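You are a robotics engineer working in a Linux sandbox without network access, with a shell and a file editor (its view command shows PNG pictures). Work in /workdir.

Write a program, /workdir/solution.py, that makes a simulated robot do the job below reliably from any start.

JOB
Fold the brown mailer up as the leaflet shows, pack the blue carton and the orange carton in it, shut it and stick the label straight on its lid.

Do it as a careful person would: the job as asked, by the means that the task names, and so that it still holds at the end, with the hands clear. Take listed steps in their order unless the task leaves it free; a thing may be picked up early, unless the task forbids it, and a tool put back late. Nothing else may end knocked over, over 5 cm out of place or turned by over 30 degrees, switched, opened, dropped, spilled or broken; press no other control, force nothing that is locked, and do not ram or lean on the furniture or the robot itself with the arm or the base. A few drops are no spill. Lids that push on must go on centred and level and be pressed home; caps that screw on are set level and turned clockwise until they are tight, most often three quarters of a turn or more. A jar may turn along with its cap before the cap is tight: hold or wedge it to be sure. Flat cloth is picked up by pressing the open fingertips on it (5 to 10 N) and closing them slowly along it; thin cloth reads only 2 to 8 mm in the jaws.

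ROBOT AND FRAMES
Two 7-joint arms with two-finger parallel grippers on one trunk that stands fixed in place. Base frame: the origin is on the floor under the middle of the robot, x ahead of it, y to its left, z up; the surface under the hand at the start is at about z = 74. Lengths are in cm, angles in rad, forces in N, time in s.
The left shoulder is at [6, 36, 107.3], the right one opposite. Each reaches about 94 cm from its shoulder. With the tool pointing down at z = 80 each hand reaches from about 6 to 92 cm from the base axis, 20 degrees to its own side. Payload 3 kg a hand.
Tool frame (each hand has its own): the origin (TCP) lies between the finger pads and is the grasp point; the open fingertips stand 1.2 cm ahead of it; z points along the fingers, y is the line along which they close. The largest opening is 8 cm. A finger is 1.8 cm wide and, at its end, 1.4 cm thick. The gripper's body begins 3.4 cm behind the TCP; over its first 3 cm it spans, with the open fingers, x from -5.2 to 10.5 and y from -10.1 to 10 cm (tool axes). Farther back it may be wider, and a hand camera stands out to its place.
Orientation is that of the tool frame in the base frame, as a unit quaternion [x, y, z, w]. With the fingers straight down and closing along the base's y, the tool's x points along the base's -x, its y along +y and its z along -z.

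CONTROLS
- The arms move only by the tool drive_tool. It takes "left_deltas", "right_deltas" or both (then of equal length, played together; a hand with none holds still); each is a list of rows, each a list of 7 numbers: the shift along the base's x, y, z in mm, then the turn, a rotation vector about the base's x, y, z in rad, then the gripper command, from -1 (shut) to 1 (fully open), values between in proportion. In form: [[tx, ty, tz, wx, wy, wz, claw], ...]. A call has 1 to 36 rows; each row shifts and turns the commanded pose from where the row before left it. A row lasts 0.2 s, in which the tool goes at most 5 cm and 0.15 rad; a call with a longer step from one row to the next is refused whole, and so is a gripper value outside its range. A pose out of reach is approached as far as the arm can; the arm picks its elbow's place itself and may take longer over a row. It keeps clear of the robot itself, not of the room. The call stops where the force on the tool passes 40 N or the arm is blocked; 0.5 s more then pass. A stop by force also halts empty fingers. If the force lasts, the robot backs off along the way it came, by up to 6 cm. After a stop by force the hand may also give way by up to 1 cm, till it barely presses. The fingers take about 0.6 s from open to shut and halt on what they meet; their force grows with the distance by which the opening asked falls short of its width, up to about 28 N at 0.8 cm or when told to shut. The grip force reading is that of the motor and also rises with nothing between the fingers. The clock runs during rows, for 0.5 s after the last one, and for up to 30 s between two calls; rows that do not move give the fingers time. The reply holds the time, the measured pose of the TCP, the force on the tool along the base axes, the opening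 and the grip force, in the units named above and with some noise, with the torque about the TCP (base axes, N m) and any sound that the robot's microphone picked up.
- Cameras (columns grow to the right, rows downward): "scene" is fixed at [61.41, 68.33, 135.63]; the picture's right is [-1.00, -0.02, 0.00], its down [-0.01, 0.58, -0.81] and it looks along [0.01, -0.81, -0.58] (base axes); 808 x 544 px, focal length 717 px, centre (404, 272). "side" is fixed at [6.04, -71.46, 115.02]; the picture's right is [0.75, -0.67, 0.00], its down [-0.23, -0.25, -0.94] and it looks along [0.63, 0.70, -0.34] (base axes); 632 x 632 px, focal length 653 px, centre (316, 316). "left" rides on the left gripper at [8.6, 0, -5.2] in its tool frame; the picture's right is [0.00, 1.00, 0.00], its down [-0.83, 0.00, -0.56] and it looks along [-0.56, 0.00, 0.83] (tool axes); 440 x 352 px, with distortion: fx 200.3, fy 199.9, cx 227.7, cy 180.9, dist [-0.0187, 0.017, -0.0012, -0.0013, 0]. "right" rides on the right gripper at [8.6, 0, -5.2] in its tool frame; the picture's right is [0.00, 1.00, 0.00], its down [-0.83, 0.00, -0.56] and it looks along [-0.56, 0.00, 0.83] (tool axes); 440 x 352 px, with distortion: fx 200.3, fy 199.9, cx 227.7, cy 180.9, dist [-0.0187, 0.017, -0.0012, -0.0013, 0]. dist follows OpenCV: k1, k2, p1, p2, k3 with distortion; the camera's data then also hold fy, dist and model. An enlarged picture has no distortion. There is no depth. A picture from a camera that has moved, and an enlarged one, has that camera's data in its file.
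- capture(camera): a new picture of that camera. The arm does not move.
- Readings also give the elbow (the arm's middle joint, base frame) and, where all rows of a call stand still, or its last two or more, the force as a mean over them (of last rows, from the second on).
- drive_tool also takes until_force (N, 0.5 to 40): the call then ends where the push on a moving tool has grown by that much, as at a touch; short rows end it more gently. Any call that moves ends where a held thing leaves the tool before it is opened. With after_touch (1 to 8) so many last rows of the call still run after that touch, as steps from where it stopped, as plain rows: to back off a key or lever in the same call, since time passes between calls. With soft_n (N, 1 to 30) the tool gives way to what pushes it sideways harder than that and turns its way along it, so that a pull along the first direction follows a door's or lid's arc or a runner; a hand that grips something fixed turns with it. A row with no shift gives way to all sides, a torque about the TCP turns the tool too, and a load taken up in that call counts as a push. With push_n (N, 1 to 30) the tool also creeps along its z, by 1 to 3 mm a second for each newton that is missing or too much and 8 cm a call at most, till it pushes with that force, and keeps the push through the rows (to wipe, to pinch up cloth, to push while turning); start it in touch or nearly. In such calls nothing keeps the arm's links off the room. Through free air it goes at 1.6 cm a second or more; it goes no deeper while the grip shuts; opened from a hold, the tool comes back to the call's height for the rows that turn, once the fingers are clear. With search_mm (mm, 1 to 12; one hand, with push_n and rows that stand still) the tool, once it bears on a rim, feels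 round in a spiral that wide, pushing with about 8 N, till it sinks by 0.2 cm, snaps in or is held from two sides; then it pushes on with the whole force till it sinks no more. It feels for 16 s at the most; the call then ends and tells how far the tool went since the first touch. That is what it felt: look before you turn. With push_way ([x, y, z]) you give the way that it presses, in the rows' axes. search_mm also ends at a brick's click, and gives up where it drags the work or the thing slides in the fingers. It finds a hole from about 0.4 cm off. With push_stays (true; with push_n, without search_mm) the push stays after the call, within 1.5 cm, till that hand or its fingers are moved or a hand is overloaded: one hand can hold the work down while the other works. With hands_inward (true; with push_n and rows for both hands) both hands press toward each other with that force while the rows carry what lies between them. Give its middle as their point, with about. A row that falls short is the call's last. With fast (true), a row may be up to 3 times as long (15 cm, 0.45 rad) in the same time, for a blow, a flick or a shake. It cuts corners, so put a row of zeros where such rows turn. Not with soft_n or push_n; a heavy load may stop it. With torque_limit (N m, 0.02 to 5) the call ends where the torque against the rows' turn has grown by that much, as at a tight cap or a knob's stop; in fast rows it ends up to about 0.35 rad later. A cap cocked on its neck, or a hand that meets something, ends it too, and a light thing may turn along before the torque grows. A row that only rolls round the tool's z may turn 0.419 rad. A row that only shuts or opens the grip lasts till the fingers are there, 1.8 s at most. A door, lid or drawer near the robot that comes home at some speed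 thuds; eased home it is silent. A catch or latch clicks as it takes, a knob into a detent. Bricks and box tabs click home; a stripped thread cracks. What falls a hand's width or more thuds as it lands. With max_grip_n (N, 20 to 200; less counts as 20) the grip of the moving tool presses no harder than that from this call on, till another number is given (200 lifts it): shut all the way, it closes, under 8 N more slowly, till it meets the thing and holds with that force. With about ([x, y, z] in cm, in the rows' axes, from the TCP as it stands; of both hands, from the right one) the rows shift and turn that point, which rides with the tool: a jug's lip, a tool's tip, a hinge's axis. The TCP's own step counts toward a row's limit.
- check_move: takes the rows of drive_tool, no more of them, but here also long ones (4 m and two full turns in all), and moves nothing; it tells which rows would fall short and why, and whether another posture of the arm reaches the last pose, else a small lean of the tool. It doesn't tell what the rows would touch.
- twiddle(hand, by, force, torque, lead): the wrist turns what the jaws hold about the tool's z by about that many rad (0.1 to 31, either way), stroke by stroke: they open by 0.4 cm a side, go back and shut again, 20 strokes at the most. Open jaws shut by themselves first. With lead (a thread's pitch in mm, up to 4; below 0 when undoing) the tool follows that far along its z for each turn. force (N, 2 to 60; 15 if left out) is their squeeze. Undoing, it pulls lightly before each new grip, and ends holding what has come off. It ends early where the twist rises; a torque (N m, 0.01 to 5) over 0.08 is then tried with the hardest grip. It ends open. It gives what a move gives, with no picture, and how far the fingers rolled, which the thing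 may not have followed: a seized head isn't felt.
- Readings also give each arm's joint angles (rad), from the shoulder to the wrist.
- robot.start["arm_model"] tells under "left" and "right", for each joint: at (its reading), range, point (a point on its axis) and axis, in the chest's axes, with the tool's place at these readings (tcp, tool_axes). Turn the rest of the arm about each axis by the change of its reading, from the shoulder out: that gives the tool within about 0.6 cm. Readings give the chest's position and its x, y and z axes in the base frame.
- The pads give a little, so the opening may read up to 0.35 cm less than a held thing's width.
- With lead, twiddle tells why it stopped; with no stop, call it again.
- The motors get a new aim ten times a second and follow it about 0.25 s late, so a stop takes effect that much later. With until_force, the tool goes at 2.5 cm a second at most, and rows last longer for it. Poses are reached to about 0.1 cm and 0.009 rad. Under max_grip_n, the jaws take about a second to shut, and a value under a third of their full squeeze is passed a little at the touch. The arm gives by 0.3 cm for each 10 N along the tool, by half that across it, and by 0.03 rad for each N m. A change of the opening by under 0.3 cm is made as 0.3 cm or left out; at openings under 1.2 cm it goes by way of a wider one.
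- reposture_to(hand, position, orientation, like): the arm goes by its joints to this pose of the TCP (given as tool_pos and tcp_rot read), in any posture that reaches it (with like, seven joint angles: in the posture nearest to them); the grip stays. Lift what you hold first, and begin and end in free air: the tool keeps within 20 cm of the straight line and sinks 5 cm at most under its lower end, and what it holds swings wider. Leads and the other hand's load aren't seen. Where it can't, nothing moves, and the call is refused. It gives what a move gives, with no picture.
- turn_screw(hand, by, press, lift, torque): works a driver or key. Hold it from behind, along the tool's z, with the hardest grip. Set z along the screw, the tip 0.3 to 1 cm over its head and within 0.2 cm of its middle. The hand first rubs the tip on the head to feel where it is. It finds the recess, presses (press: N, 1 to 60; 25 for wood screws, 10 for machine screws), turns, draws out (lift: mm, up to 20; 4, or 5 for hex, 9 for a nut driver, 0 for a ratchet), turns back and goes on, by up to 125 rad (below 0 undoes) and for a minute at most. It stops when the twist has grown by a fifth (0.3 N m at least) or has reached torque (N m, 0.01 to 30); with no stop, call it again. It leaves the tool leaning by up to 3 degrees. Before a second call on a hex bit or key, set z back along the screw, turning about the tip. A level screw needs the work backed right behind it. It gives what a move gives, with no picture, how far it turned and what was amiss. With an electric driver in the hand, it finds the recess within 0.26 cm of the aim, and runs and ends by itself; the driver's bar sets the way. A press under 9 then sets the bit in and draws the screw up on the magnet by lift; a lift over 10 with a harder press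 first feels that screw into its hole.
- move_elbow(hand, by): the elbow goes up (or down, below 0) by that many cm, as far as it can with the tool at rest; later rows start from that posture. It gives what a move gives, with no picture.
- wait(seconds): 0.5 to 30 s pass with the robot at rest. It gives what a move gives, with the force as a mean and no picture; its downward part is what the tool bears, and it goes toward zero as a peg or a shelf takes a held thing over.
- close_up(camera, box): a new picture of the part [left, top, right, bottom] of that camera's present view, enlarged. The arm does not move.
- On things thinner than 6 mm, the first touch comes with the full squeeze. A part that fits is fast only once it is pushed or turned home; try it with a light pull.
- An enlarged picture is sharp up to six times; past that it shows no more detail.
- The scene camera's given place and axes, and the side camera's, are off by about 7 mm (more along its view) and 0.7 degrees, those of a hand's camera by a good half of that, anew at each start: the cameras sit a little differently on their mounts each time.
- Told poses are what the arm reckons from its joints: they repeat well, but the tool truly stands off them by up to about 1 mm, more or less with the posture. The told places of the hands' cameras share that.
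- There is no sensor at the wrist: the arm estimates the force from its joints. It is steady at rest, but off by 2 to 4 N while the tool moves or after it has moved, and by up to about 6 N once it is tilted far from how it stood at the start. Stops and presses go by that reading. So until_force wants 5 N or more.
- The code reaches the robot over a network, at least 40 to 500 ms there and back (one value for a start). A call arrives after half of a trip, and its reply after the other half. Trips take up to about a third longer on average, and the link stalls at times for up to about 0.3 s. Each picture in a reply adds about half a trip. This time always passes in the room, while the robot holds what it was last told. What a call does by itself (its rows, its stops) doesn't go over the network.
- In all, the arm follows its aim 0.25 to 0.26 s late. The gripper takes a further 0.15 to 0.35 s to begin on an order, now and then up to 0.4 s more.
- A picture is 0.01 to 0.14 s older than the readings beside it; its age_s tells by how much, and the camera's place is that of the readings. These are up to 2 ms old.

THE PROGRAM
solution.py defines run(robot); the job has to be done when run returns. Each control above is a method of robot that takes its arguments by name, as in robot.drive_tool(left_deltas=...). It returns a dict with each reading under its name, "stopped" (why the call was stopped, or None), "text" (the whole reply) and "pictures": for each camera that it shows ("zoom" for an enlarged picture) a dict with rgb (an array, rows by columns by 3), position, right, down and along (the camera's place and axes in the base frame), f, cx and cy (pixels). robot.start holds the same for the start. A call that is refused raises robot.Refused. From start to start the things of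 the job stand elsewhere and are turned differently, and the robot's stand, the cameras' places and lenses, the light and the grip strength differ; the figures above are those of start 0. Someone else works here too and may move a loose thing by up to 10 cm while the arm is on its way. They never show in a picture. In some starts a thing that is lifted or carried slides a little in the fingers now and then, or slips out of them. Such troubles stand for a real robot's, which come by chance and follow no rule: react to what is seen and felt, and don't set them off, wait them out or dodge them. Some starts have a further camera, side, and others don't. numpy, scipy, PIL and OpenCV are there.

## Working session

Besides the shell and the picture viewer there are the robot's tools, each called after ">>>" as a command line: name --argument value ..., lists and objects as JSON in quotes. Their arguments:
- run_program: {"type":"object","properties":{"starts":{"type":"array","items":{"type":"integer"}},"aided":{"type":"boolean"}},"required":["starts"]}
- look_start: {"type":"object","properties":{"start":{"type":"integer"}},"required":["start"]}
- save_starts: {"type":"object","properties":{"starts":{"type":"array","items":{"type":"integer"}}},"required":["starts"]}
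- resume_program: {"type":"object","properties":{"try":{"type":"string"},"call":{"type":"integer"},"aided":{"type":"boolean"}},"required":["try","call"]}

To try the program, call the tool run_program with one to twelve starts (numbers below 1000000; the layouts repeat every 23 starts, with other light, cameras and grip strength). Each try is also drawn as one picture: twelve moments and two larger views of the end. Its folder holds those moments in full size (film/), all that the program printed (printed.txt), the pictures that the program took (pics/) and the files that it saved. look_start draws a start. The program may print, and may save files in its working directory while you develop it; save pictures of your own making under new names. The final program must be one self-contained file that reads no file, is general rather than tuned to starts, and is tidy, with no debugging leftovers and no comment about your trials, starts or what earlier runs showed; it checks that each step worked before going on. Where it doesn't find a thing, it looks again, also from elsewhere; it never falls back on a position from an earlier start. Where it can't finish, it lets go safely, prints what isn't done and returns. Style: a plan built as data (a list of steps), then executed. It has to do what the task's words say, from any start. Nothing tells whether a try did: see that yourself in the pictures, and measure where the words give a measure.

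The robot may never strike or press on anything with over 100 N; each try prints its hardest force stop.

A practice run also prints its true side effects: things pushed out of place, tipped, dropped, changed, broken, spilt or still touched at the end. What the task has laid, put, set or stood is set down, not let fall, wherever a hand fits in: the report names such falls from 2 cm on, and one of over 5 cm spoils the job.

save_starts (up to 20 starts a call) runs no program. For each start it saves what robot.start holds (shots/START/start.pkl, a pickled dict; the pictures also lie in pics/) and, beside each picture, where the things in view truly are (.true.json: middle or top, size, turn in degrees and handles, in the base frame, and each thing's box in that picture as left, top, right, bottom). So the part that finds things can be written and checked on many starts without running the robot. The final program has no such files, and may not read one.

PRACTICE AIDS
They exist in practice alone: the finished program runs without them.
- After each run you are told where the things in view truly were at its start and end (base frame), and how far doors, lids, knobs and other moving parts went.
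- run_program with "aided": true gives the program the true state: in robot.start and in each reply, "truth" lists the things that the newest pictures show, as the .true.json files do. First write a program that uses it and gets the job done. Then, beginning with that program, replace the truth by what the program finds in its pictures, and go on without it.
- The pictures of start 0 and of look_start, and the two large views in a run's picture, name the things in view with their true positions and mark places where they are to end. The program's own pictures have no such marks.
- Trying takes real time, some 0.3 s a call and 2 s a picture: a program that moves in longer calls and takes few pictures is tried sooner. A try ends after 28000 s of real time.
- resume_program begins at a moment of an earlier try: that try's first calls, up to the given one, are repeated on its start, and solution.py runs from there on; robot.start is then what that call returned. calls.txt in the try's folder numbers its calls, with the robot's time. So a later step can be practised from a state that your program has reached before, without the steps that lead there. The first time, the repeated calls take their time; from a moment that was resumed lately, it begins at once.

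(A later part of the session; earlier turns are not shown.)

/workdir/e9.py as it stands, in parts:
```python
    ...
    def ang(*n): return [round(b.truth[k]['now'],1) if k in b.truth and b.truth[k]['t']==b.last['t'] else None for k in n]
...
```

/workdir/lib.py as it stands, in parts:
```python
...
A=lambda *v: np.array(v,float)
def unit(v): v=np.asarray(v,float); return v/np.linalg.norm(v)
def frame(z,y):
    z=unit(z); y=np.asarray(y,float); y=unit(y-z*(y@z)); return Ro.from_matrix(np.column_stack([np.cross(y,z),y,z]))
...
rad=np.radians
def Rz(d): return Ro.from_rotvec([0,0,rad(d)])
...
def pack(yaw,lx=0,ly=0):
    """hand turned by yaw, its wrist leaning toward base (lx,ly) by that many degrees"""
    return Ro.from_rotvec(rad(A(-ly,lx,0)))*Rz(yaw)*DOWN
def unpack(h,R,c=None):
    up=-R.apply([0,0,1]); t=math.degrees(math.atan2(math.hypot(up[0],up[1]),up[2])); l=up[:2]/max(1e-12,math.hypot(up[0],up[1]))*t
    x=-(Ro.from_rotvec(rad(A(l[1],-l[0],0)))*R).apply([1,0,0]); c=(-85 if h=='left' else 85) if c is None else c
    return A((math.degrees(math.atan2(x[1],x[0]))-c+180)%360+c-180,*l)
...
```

View /workdir/v/a.png

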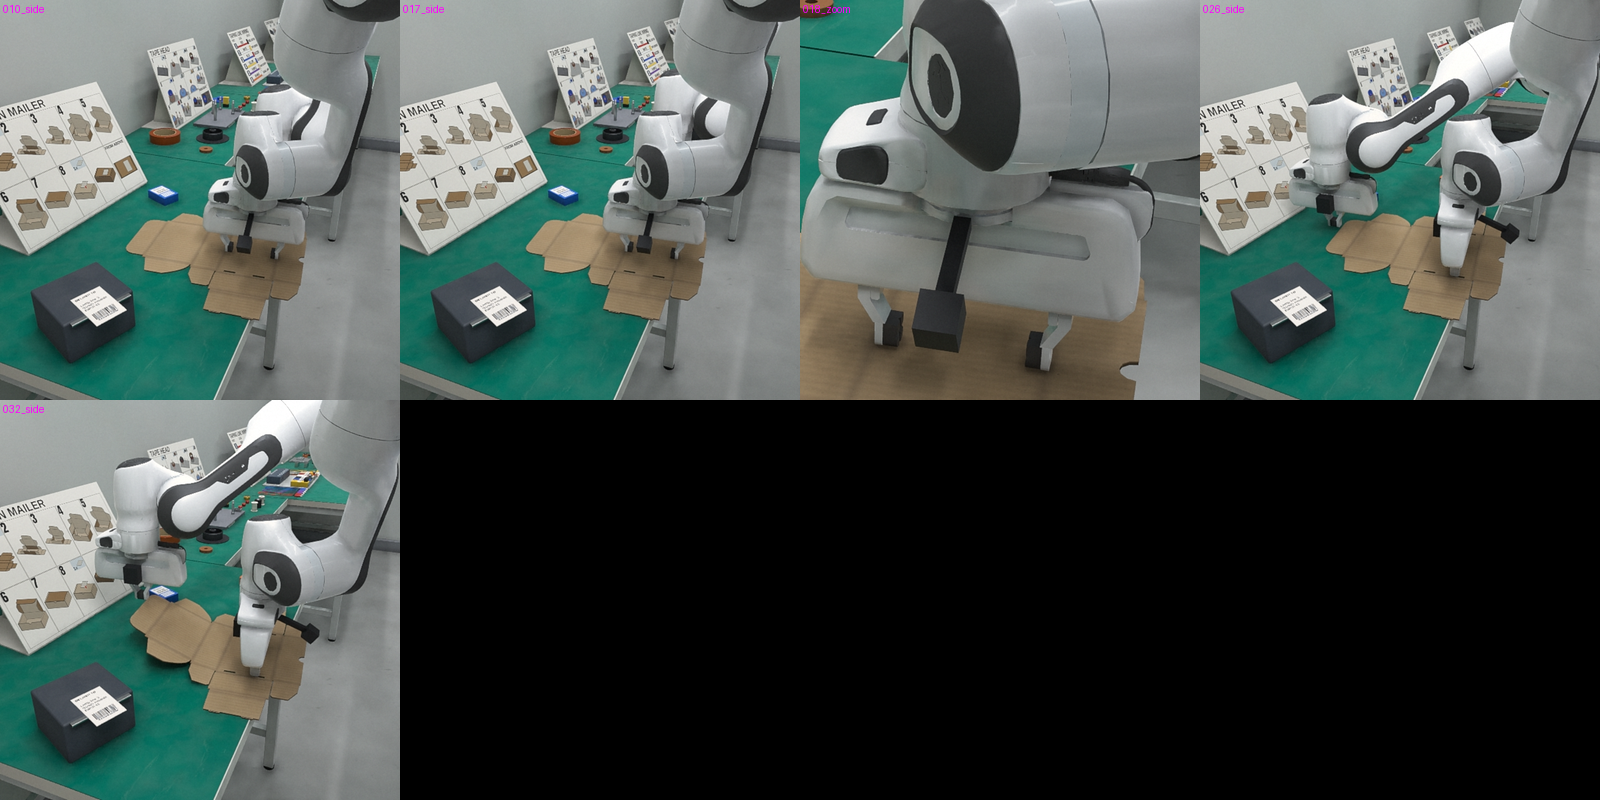

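```bash
cd /workdir
cat > geom.py <<'E'
"""offline clearance model, mailer frame"""
import numpy as np, cv2
from scipy.spatial import ConvexHull
from scipy.spatial.transform import Rotation as Ro
from PIL import Image
class Cv:
    def __init__(s,name,V):
        s.name=name; s.V=np.array(V,float); H=ConvexHull(s.V); s.eq=np.unique(H.equations.round(5),axis=0); s.tri=H.simplices
        E=set()
        for i,t in enumerate(H.simplices):
            for k in range(3):
                if np.abs(H.equations[i]-H.equations[H.neighbors[i][k]]).max()>1e-4: E.add(tuple(sorted((t[(k+1)%3],t[(k+2)%3]))))
        s.E=sorted(E); s.S=np.vstack([np.linspace(s.V[a],s.V[b],2+int(np.linalg.norm(s.V[a]-s.V[b])/.25)) for a,b in s.E])
    def moved(s,R,t,name=None):
        o=object.__new__(Cv); o.name=name or s.name; o.V=s.V@R.T+t; o.S=s.S@R.T+t; n=s.eq[:,:3]@R.T; o.eq=np.c_[n,s.eq[:,3]-n@t]; o.E=s.E; o.tri=s.tri; return o
def dist(a,b):
    g=np.maximum(a.V.min(0)-b.V.max(0),b.V.min(0)-a.V.max(0)).max()
    if g>3: return g
    return max(g,min((a.S@b.eq[:,:3].T+b.eq[:,3]).max(1).min(),(b.S@a.eq[:,:3].T+a.eq[:,3]).max(1).min()))
def bx(name,x,y,h): return Cv(name,[(a,b,-c) for a in x for b in y for c in h])
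FING=[Cv('tip',[(x*s,y,z) for s in(1,-1) for y in(0,1.35) for x,z in((.9,-.6),(.9,.9),(.6,1.2))]),
      Cv('shin',[(x*s,y,-h) for s in(1,-1) for x,y,h in((.9,.7,.6),(.9,1.45,.6),(1,1.65,2.35),(1,2.5,2.35))]),bx('root',(-1.05,1.05),(1.05,2.5),(2.35,3.5))]
c34,s34=.83,.56
REST=[Cv('body',[(x*s,y*t,-h) for s in(1,-1) for t in(1,-1) for x,y,h in((1.3,9.8,3.4),(2,10.2,4),(2.9,10.3,9),(2.9,9.8,11))]),
      Cv('cam',[(9.5+a*c34+b*s34,y,-6.6+a*s34-b*c34) for a in(-1.35,1.35) for b in(-1.35,1.35) for y in(-1.4,1.4)]),
      Cv('arm',[(x,y,-h+d) for x,h in((2.5,11),(9,7)) for y in(-.5,.5) for d in(-.5,.5)]),
      bx('blk',(-5.3,-2.9),(-1.5,1.5),(4.6,8.4)),
      Cv('wrist',[(4.6*np.cos(a),4.6*np.sin(a),-h) for a in np.arange(12)*np.pi/6 for h in(11,29)])]
def hand(tag,p,R,W):
    R=R.as_matrix(); out=[c.moved(R,p,tag+c.name) for c in REST]
    for s,n in((1,'+'),(-1,'-')):
        Q=R@np.diag([s,s,1.]); out+=[c.moved(Q,p+Q@[0,W/2,0],tag+c.name+n) for c in FING]
    return out
def slab(name,pts): return Cv(name,[(x,y,z) for x,y in pts for z in(0,.3)])
def rect(x0,x1,y0,y1): return [(x0,y0),(x1,y0),(x1,y1),(x0,y1)]
P={} # name: parent, hinge point, axis, solid
def add(n,par,h,ax,pts): P[n]=(par,np.array([*h,.15]),np.array([*ax,0.]),slab(n,pts))
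add('base',None,(0,0),(1,0),rect(-8.8,8.8,-5.4,5.4)); add('fw','base',(0,-5.42),(-1,0),rect(-8.55,8.55,-10.7,-5.45)); add('bw','base',(0,5.42),(1,0),rect(-8.55,8.55,5.45,10.7))
add('l','bw',(0,10.7),(1,0),rect(-7.75,7.75,10.75,21.15)); add('tf','l',(0,21.15),(1,0),[(s*x,y) for s in(1,-1) for x,y in((7.25,21.2),(7.25,23.6),(6.6,25.2),(4.95,25.9))])
for s,n in((1,'r'),(-1,'l')):
    for t,m in((-1,'f'),(1,'b')): add(n+m+'e',m+'w',(s*8.55,0),(0,-s),[(s*x,t*y) for x,y in((8.6,5.7),(13.15,5.7),(13.55,6.1),(13.55,8.9),(11,10.4),(8.6,10.5))])
    add(n+'ow','base',(s*8.87,0),(0,-s),rect(s*8.9,s*14.05,-5.55,5.55)); add(n+'wt',n+'ow',(s*14.07,0),(0,-s),rect(s*14.1,s*14.8,-5.2,5.2))
    add(n+'iw',n+'wt',(s*14.83,0),(0,-s),[(s*x,t*y) for t in(1,-1) for x,y in((14.85,5.2),(20,4.85),(20.3,3.8))])
    add(n+'lw','l',(s*7.75,0),(0,-s),[(s*x,y) for x,y in((7.8,20.6),(12,19.1),(12,15.6),(11.3,14.2),(10.3,12.8),(9,11.6),(7.8,11))])
def frames(ang):
    T={}
    for n,(par,h,ax,c) in P.items():
        r=Ro.from_rotvec(ax*np.radians(ang.get(n,0))).as_matrix(); R,t=T.get(par,(np.eye(3),np.zeros(3))); T[n]=(R@r,t+R@(h-r@h))
    return T
def box(ang): return [P[n][3].moved(*T) for n,T in frames(ang).items()]
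def clear(ang,L=None,R=None,edge=-99,lim=.7,skip=()):
    B=box(ang); Hs=[hand(t,*q) for t,q in(('L',L),('R',R)) if q is not None]; out=[]
    T=bx('table',(-45,45),(edge if edge>-50 else -45,50),(0,3))
    for H in Hs:
        for a in H: out+=[(dist(a,b),a.name,b.name) for b in B+[T]]
    if len(Hs)==2: out+=[(dist(a,b),a.name,b.name) for a in Hs[0] for b in Hs[1]]
    return ' '.join(f'{a}/{b}={d:.2f}' for d,a,b in sorted(out) if d<lim and not any(k in a+'/'+b for k in skip))
def draw(ang,L=None,R=None,views=((0,0),(90,0),(0,90),(35,30)),S=9,c=(0,2,9),size=400):
    C=[(b,(200,150,90)) for b in box(ang)]
    for t,q,col in(('L',L,(120,150,255)),('R',R,(255,130,130))):
        if q is not None: C+=[(b,col) for b in hand(t,*q)]
    ims=[]
    for az,el in views:
        M=(Ro.from_euler('x',el,degrees=True)*Ro.from_euler('z',-az,degrees=True)).as_matrix(); im=np.full((size,size,3),255,np.uint8)
        f=lambda V:np.c_[size/2+((V-c)@M.T)[:,0]*S,size/2-((V-c)@M.T)[:,2]*S].astype(np.int32)
        for b,col in C:
            o=im.copy(); U=f(b.V); cv2.fillConvexPoly(o,cv2.convexHull(U),col); im=cv2.addWeighted(im,.75,o,.25,0)
            for i,j in b.E: cv2.line(im,tuple(map(int,U[i])),tuple(map(int,U[j])),tuple(int(x*.6) for x in col),1)
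        ims.append(im)
    return np.hstack(ims)
def save(ims): Image.fromarray(np.vstack(ims)).save('/workdir/v/a.png')
E
cat > ch.py <<'E'
# ---- choreography in the mailer frame, written for the right hand (side=+1); pose=(tcp,rot,opening)
X,Y,Z=np.eye(3)
def att(yaw=0,out=0,back=0): return Rz(90)*pack(yaw,back,-out)
def put(P,R,W,tool=(0,0,0)): return A(*P)-R.apply(A(*tool)),R,W
FLIP=np.diag([-1.,1,1])
def mir(q,side=-1):
    if side>0: return q
    return FLIP@q[0],Ro.from_matrix(FLIP@q[1].as_matrix()@np.diag([1.,-1,1])),q[2]
def shift(q,*d): return q[0]+A(*d),q[1],q[2]
def tipverts(W,fingers): return np.array([(x*k,s*(W/2+y),z) for s in fingers for k in(1,-1) for y in(0,1.35) for x,z in((.9,-.6),(.9,.9),(.6,1.2))])
def touch(P,n,R,W,fingers=(1,-1),soft=.25):
    """fingertip(s) touch the plane through P with normal n (toward the hand) at about P"""
    V=R.apply(tipverts(W,fingers)); d=V@n; w=np.exp(-(d-d.min())/soft); c=w@V/w.sum()
    return A(*P)-c+n*(c@n-d.min()),R,W
def cs(a): return math.cos(rad(a)),math.sin(rad(a))
ip=np.interp
def hold(x,y,R,W=8,press=.55,fingers=(1,-1)): return touch((x,y,.3-press),Z,R,W,fingers)
def front(a):
    c,s=cs(a); e=A(0,-c,s); n=A(0,-s,-c); lean=ip(a,[0,40,110],[25,25,35]); R=att(0,0,-lean)
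    if a<90-lean: return put(A(3,-5.42,.15)+5.28*e+.15*n,R,0,(-.9,0,1.2-ip(a,[0,60],[2.2,1.5])))
    return touch(A(3,-5.42,.15)+ip(a,[65,110],[4.05,3.9])*e+.15*n,n,R,0)
def padlift(a,hinge,axis,E,m,beta,t,c,W,sgn,bend=0):
    """pad of the outer finger against a flap's edge E (flat state, outward normal m); flap turned by a about axis"""
    Q=Ro.from_rotvec(A(*axis)*rad(a)); P=A(*hinge)+Q.apply(A(*E)-A(*hinge)-c*A(*m)-.15*Z); cb,sb=cs(beta); m=Q.apply(m); n=Q.apply(Z)
    R=frame(-n*cb-m*sb,sgn*(m*cb-n*sb))
    return put(P,R,W,(0,sgn*W/2,1.2-t))
WM=unit([1.5,4.25,0])
def back1(a):
    beta=ip(a,[0,20,60,70,95],[5,48,86,95,100]); t=ip(a,[0,15,35,55,75],[-.06,-.06,.55,.7,2.2])
    return padlift(a,(0,5.42,.15),X,(10.2,19.735,.15),WM,beta,t,ip(a,[0,15],[.12,.22]),7,-1)
def side1(a):
    beta=ip(a,[0,20,55,70,95],[5,48,85,105,110]); t=ip(a,[0,15,35,55,75],[-.06,-.06,.55,.7,2.0])
    return padlift(a,(8.87,0,.15),-Y,(20,-.3,.15),X,beta,t,ip(a,[0,20],[.2,.45]),6,-1)
E
cat > t1.py <<'E'
exec(open('lib.py').read()); exec(open('ch.py').read()); from geom import clear,draw,save
L=mir(hold(1.5,1.5,att(180,0,28),press=0))
for a in (-10,0,20,40,60,70,90,110,130,145): print(a,clear(dict(fw=a if a>0 else 0),L,front(a),-8,skip=('Ltip',)))
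ims=[draw(dict(fw=143),L,front(143))]
L=mir(hold(2,-.8,att(0,0,-8),press=0))
for a in (0,10,20,40,60,70,80,95,100): print(a,clear(dict(fw=87,bw=a-min(7,a/2),l=min(11,a*.8),rlw=min(4,a/4)),L,back1(a),-8,skip=('Ltip',)),unpack('right',Rz(-90)*back1(a)[1]).round())
ims+=[draw(dict(fw=87,bw=15,l=9),L,back1(20)),draw(dict(fw=87,bw=90,l=11),L,back1(97))]
save(ims)
E
python3 t1.py
```

```text
-10 Rshin+/fw=0.19 Rshin-/fw=0.19 Rroot+/fw=0.33 Rroot-/fw=0.33
0 Rshin+/fw=-0.02 Rshin-/fw=-0.02 Rtip+/fw=0.36 Rtip-/fw=0.36
20 Rshin+/fw=-0.01 Rshin-/fw=-0.01 Rtip+/fw=0.12 Rtip-/fw=0.12
40 Rtip+/fw=0.00 Rtip-/fw=0.00 Rshin+/fw=0.06 Rshin-/fw=0.06
60 Rtip+/fw=-0.00 Rtip-/fw=-0.00 Rshin+/fw=0.30 Rshin-/fw=0.30
70 Rtip+/fw=0.00 Rtip-/fw=0.00 Rshin+/fw=0.24 Rshin-/fw=0.24
90 Rtip+/fw=0.00 Rtip-/fw=0.00
110 Rtip+/fw=-0.00 Rtip-/fw=-0.00
130 Rtip+/fw=0.00 Rtip-/fw=0.00
145 Rtip+/fw=0.00 Rtip-/fw=0.00
0 Rtip-/rlw=-0.10 Rtip-/table=-0.06 Rtip+/l=0.37 Rtip+/rlw=0.37 Rtip+/table=0.67 [71.  5. -2.]
10 Rtip-/rlw=-0.10 [71. 15. -9.]
20 Rtip-/rlw=-0.03 [ 73.  26. -15.]
40 Rtip-/rlw=0.05 [ 78.  25. -18.]
60 Rtip-/rlw=0.09 Rshin-/rlw=0.54 [ 84.  25. -20.]
70 Rtip-/rlw=-0.15 [ 87.  24. -20.]
80 Rtip-/rlw=-0.14 [ 89.  17. -20.]
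95 Rtip-/rlw=-0.15 Rblk/tf=0.53 Rshin-/rlw=0.67 [ 93.   5. -19.]
100 Rtip-/rlw=-0.15 Lwrist/tf=0.00 Lblk/l=0.31 Lwrist/l=0.45 Rblk/tf=0.53 Rshin-/rlw=0.67 [ 93.   1. -19.]
```

View /workdir/v/a.png

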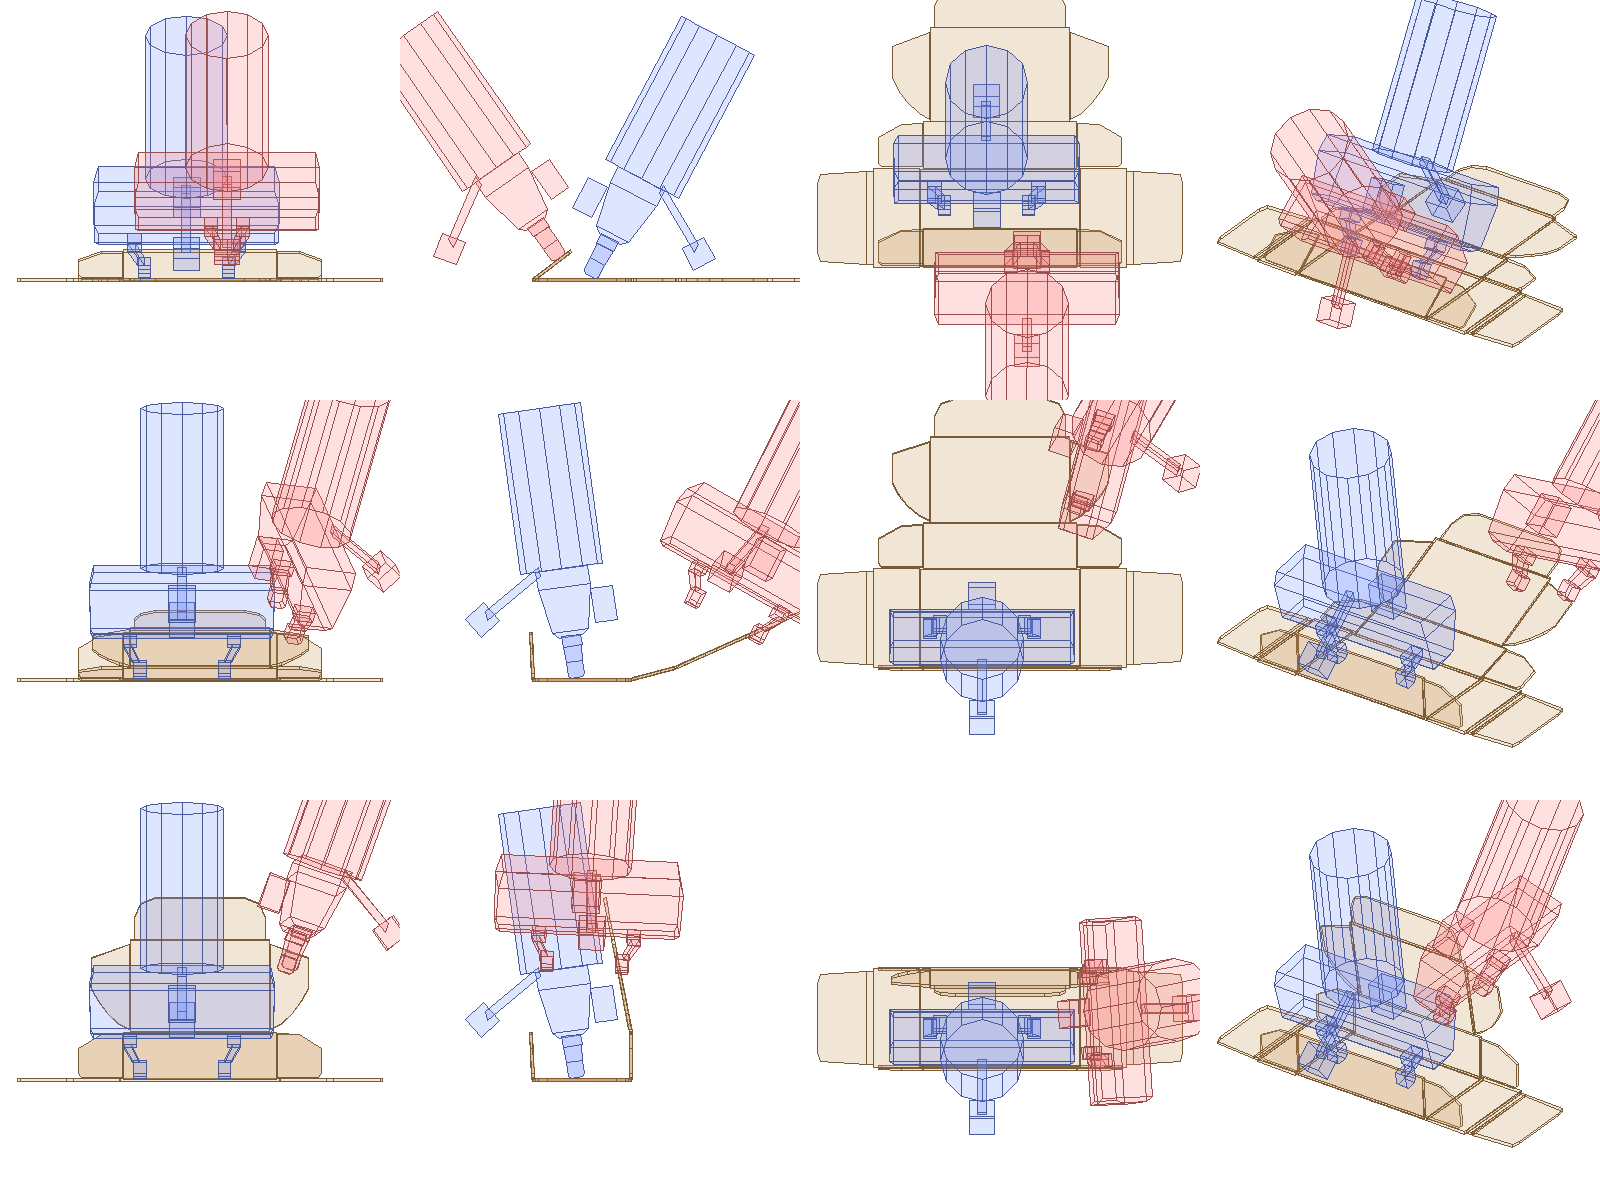

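```bash
cd /workdir && ls && cat lib.py
```

```text
__pycache__
ch.py
e1.py
e10.py
e2.py
e3.py
e4.py
e5.py
e6.py
e7.py
e8.py
e9.py
geom.py
kin.py
lay.py
lib.py
mk.sh
mon.py
ortho.py
pics
runs
shots
show.py
solution.py
start0
t1.py
v
import numpy as np, time, pickle, math
from scipy.spatial.transform import Rotation as Ro, Slerp
np.set_printoptions(precision=2, suppress=True, linewidth=200)
A=lambda *v: np.array(v,float)
def unit(v): v=np.asarray(v,float); return v/np.linalg.norm(v)
def frame(z,y):
    z=unit(z); y=np.asarray(y,float); y=unit(y-z*(y@z)); return Ro.from_matrix(np.column_stack([np.cross(y,z),y,z]))
def framex(z,x):
    z=unit(z); x=np.asarray(x,float); x=unit(x-z*(x@z)); return Ro.from_matrix(np.column_stack([x,np.cross(z,x),z]))
DOWN=Ro.from_quat([0,1,0,0])
rad=np.radians
def Rz(d): return Ro.from_rotvec([0,0,rad(d)])
def Rx(d): return Ro.from_rotvec([rad(d),0,0])
def Ry(d): return Ro.from_rotvec([0,rad(d),0])
def pack(yaw,lx=0,ly=0):
    """hand turned by yaw, its wrist leaning toward base (lx,ly) by that many degrees"""
    return Ro.from_rotvec(rad(A(-ly,lx,0)))*Rz(yaw)*DOWN
def unpack(h,R,c=None):
    up=-R.apply([0,0,1]); t=math.degrees(math.atan2(math.hypot(up[0],up[1]),up[2])); l=up[:2]/max(1e-12,math.hypot(up[0],up[1]))*t
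    x=-(Ro.from_rotvec(rad(A(l[1],-l[0],0)))*R).apply([1,0,0]); c=(-85 if h=='left' else 85) if c is None else c
    return A((math.degrees(math.atan2(x[1],x[0]))-c+180)%360+c-180,*l)
class Bot:
    def __init__(s,robot):
        s.r=robot; s.last=robot.start; s.truth={}; s.note(robot.start)
        s.cmd={h:s.pose(h) for h in('left','right')}
        s.g={h:s.last[h+'_grip_width'] for h in('left','right')}
        s.yaw={h:(math.degrees(s.last[h+'_joint angles'][6])-30)*(1 if h=='left' else -1) for h in s.g}
        s.n=0; s.cams=dict(robot.start['pictures'])
    def note(s,r):
        if 'left_tool_pos' in r: s.last=r
        for t in r.get('truth',[]) or []: s.truth[t['name'].replace('brown mailer ','')]=dict(t,t=s.last['t'])
        return r
    def pose(s,h): return np.array(s.last[h+'_tool_pos']),Ro.from_quat(s.last[h+'_tcp_rot'])
    def F(s,h): return np.array(s.last.get(h+'_mean force',s.last[h+'_ft_force']))
    def sync(s,h): s.cmd[h]=s.pose(h)
    def go(s,left=None,right=None,v=20,w=.7,hold=0,**kw):
        ways={h:(x if isinstance(x,list) else [x]) for h,x in(('left',left),('right',right)) if x is not None}
        m=max(len(x) for x in ways.values())
        for h in ways:
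            p,R=s.cmd[h]; g=s.g[h]; L=[(p,R,g)]
            for e in ways[h]:
                e=tuple(e)+(None,)*(3-len(e))
                p=p if e[0] is None else np.array(e[0],float); R=R if e[1] is None else e[1]; g=g if e[2] is None else e[2]
                L.append((p,R,g))
            ways[h]=L+[L[-1]]*(m+1-len(L))
        path={h:[ways[h][0]] for h in ways}
        for i in range(m):
            seg={h:(ways[h][i],ways[h][i+1],unpack(h,ways[h][i][1],s.yaw[h]),unpack(h,ways[h][i+1][1],s.yaw[h] if (ways[h][i+1][1]*ways[h][i][1].inv()).magnitude()<.8 else None)) for h in ways}
            for h in seg: s.yaw[h]=seg[h][3][0]
            n=max(max(1,math.ceil(max(np.linalg.norm(b[0]-a[0])/(v*.2),rad(max(np.linalg.norm(tb-ta),np.degrees((b[1]*a[1].inv()).magnitude())))/(w*.2))-1e-6)) for a,b,ta,tb in seg.values())
            for h,(a,b,ta,tb) in seg.items():
                for k in range(1,n+1): path[h].append((a[0]+(b[0]-a[0])*k/n,pack(*(ta+(tb-ta)*k/n)),b[2]))
        for h in path: path[h]+=[path[h][-1]]*hold
        N=len(path[h])-1
        for i in range(0,N,36):
            rows={}
            for h in path:
                P=path[h][i:i+37]
                rows[h+'_deltas']=[[*map(float,(b[0]-a[0])*10),*map(float,(b[1]*a[1].inv()).as_rotvec()),float(np.clip(b[2]/4-1,-1,1))] for a,b in zip(P,P[1:])]
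                s.cmd[h]=P[-1][:2]; s.g[h]=P[-1][2]
            r=s.note(s.r.drive_tool(**rows,**kw)); s.n+=1
            short=[l for l in r['text'].split('\n') if 'out of reach' in l]
            if r['stopped'] or short:
                print('  STOP',r['t'],r['stopped'],short)
                for h in ways: s.sync(h)
                if short: raise SystemExit
                break
        return r
    def one(s,h,way,**kw): return s.go(**{h:way},**kw)
    def wait(s,t=.5): s.n+=1; return s.note(s.r.wait(seconds=t))
    def cap(s,c): s.n+=1; return s.note(s.r.capture(camera=c))['pictures'][c]
    def zoom(s,c,box): s.n+=1; return s.note(s.r.close_up(camera=c,box=[int(x) for x in box]))['pictures']['zoom']
    def zoom_at(s,c,P,half):
        if c not in s.cams: s.cams[c]=s.cap(c)
        cam=s.cams[c]
        d=np.array(P)-cam['position']; z=d@cam['along']
        u=cam['cx']+cam['f']*(d@cam['right'])/z; v=cam['cy']+cam['f']*(d@cam['down'])/z; k=cam['f']*half/z
        H,W=cam['rgb'].shape[:2]; ky=k*H/W
        return s.zoom(c,[max(0,u-k),max(0,v-ky),min(W,u+k),min(H,v+ky)])
    def st(s,tag='',hands=('left','right')):
        print(f"#{s.n} t={s.last['t']} {tag}",*[f"{h[0].upper()} p{s.pose(h)[0]} e{s.pose(h)[0]-s.cmd[h][0]} F{s.F(h)} w{s.last[h+'_grip_width']}" for h in hands])
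    def tr(s,tag=''):
        m=s.truth.get('brown mailer',{})
        ab=lambda n:''.join(w[0] for w in n.split())
        print('    T',tag,m.get('centre'),m.get('yaw'),m.get('tilt'),' '.join(f"{ab(n)}={t['now']:.0f}{'' if t['t']==s.last['t'] else '?'}" for n,t in sorted(s.truth.items()) if 'now' in t))
class Box:
    def __init__(s,c,yaw): s.c=A(c[0],c[1],74.0); s.yaw=yaw; s.R=Rz(yaw)
    def P(s,*p): return s.c+s.R.apply(np.array(p[0] if len(p)==1 else p,float))
    def V(s,*p): return s.R.apply(np.array(p[0] if len(p)==1 else p,float))
def truebox(b):
    m=b.truth['brown mailer']; return Box(m['centre'],m['yaw'])
def at(P,R,tool): return np.array(P)-R.apply(np.array(tool,float))
def chk(b,**ways):
    kw={}
    for h,way in ways.items():
        p,R=b.cmd[h]; rows=[]
        for e in way:
            q,Q=e[:2]; rows.append([*map(float,(np.array(q)-p)*10),*map(float,(Q*R.inv()).as_rotvec()),1]); p,R=np.array(q),Q
        kw[h+'_deltas']=rows
    b.n+=1
    return b.r.check_move(**kw)['text']
def pincer(a,d,r,phimax=27):
    """fold plane (u inward, z up); returns TCP(u,z), lean, opening"""
    s,c=math.sin(rad(a)),math.cos(rad(a))
    n=A(-s,-c)
    K=A(-r*c,.15+r*s)+.15*n
    T=A(d,.3)
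    for i in range(6):
        rel=K-T; D=np.linalg.norm(rel)
        phi=min(rad(phimax),math.atan2(rel[1],-rel[0])-math.asin(min(1,1.8/D)))
        eh=A(math.sin(phi),math.cos(phi)); ew=A(-math.cos(phi),math.sin(phi))
        T=A(d,.3+1.35*max(0,math.sin(phi)))
    W=max((.15-(T+h*eh-A(0,.15))@n)/(ew@n) for h in(0,1.8)) if ew@n>.3 else (K-T)@ew
    return T+ew*W/2+eh*1.2,np.degrees(phi),W
```

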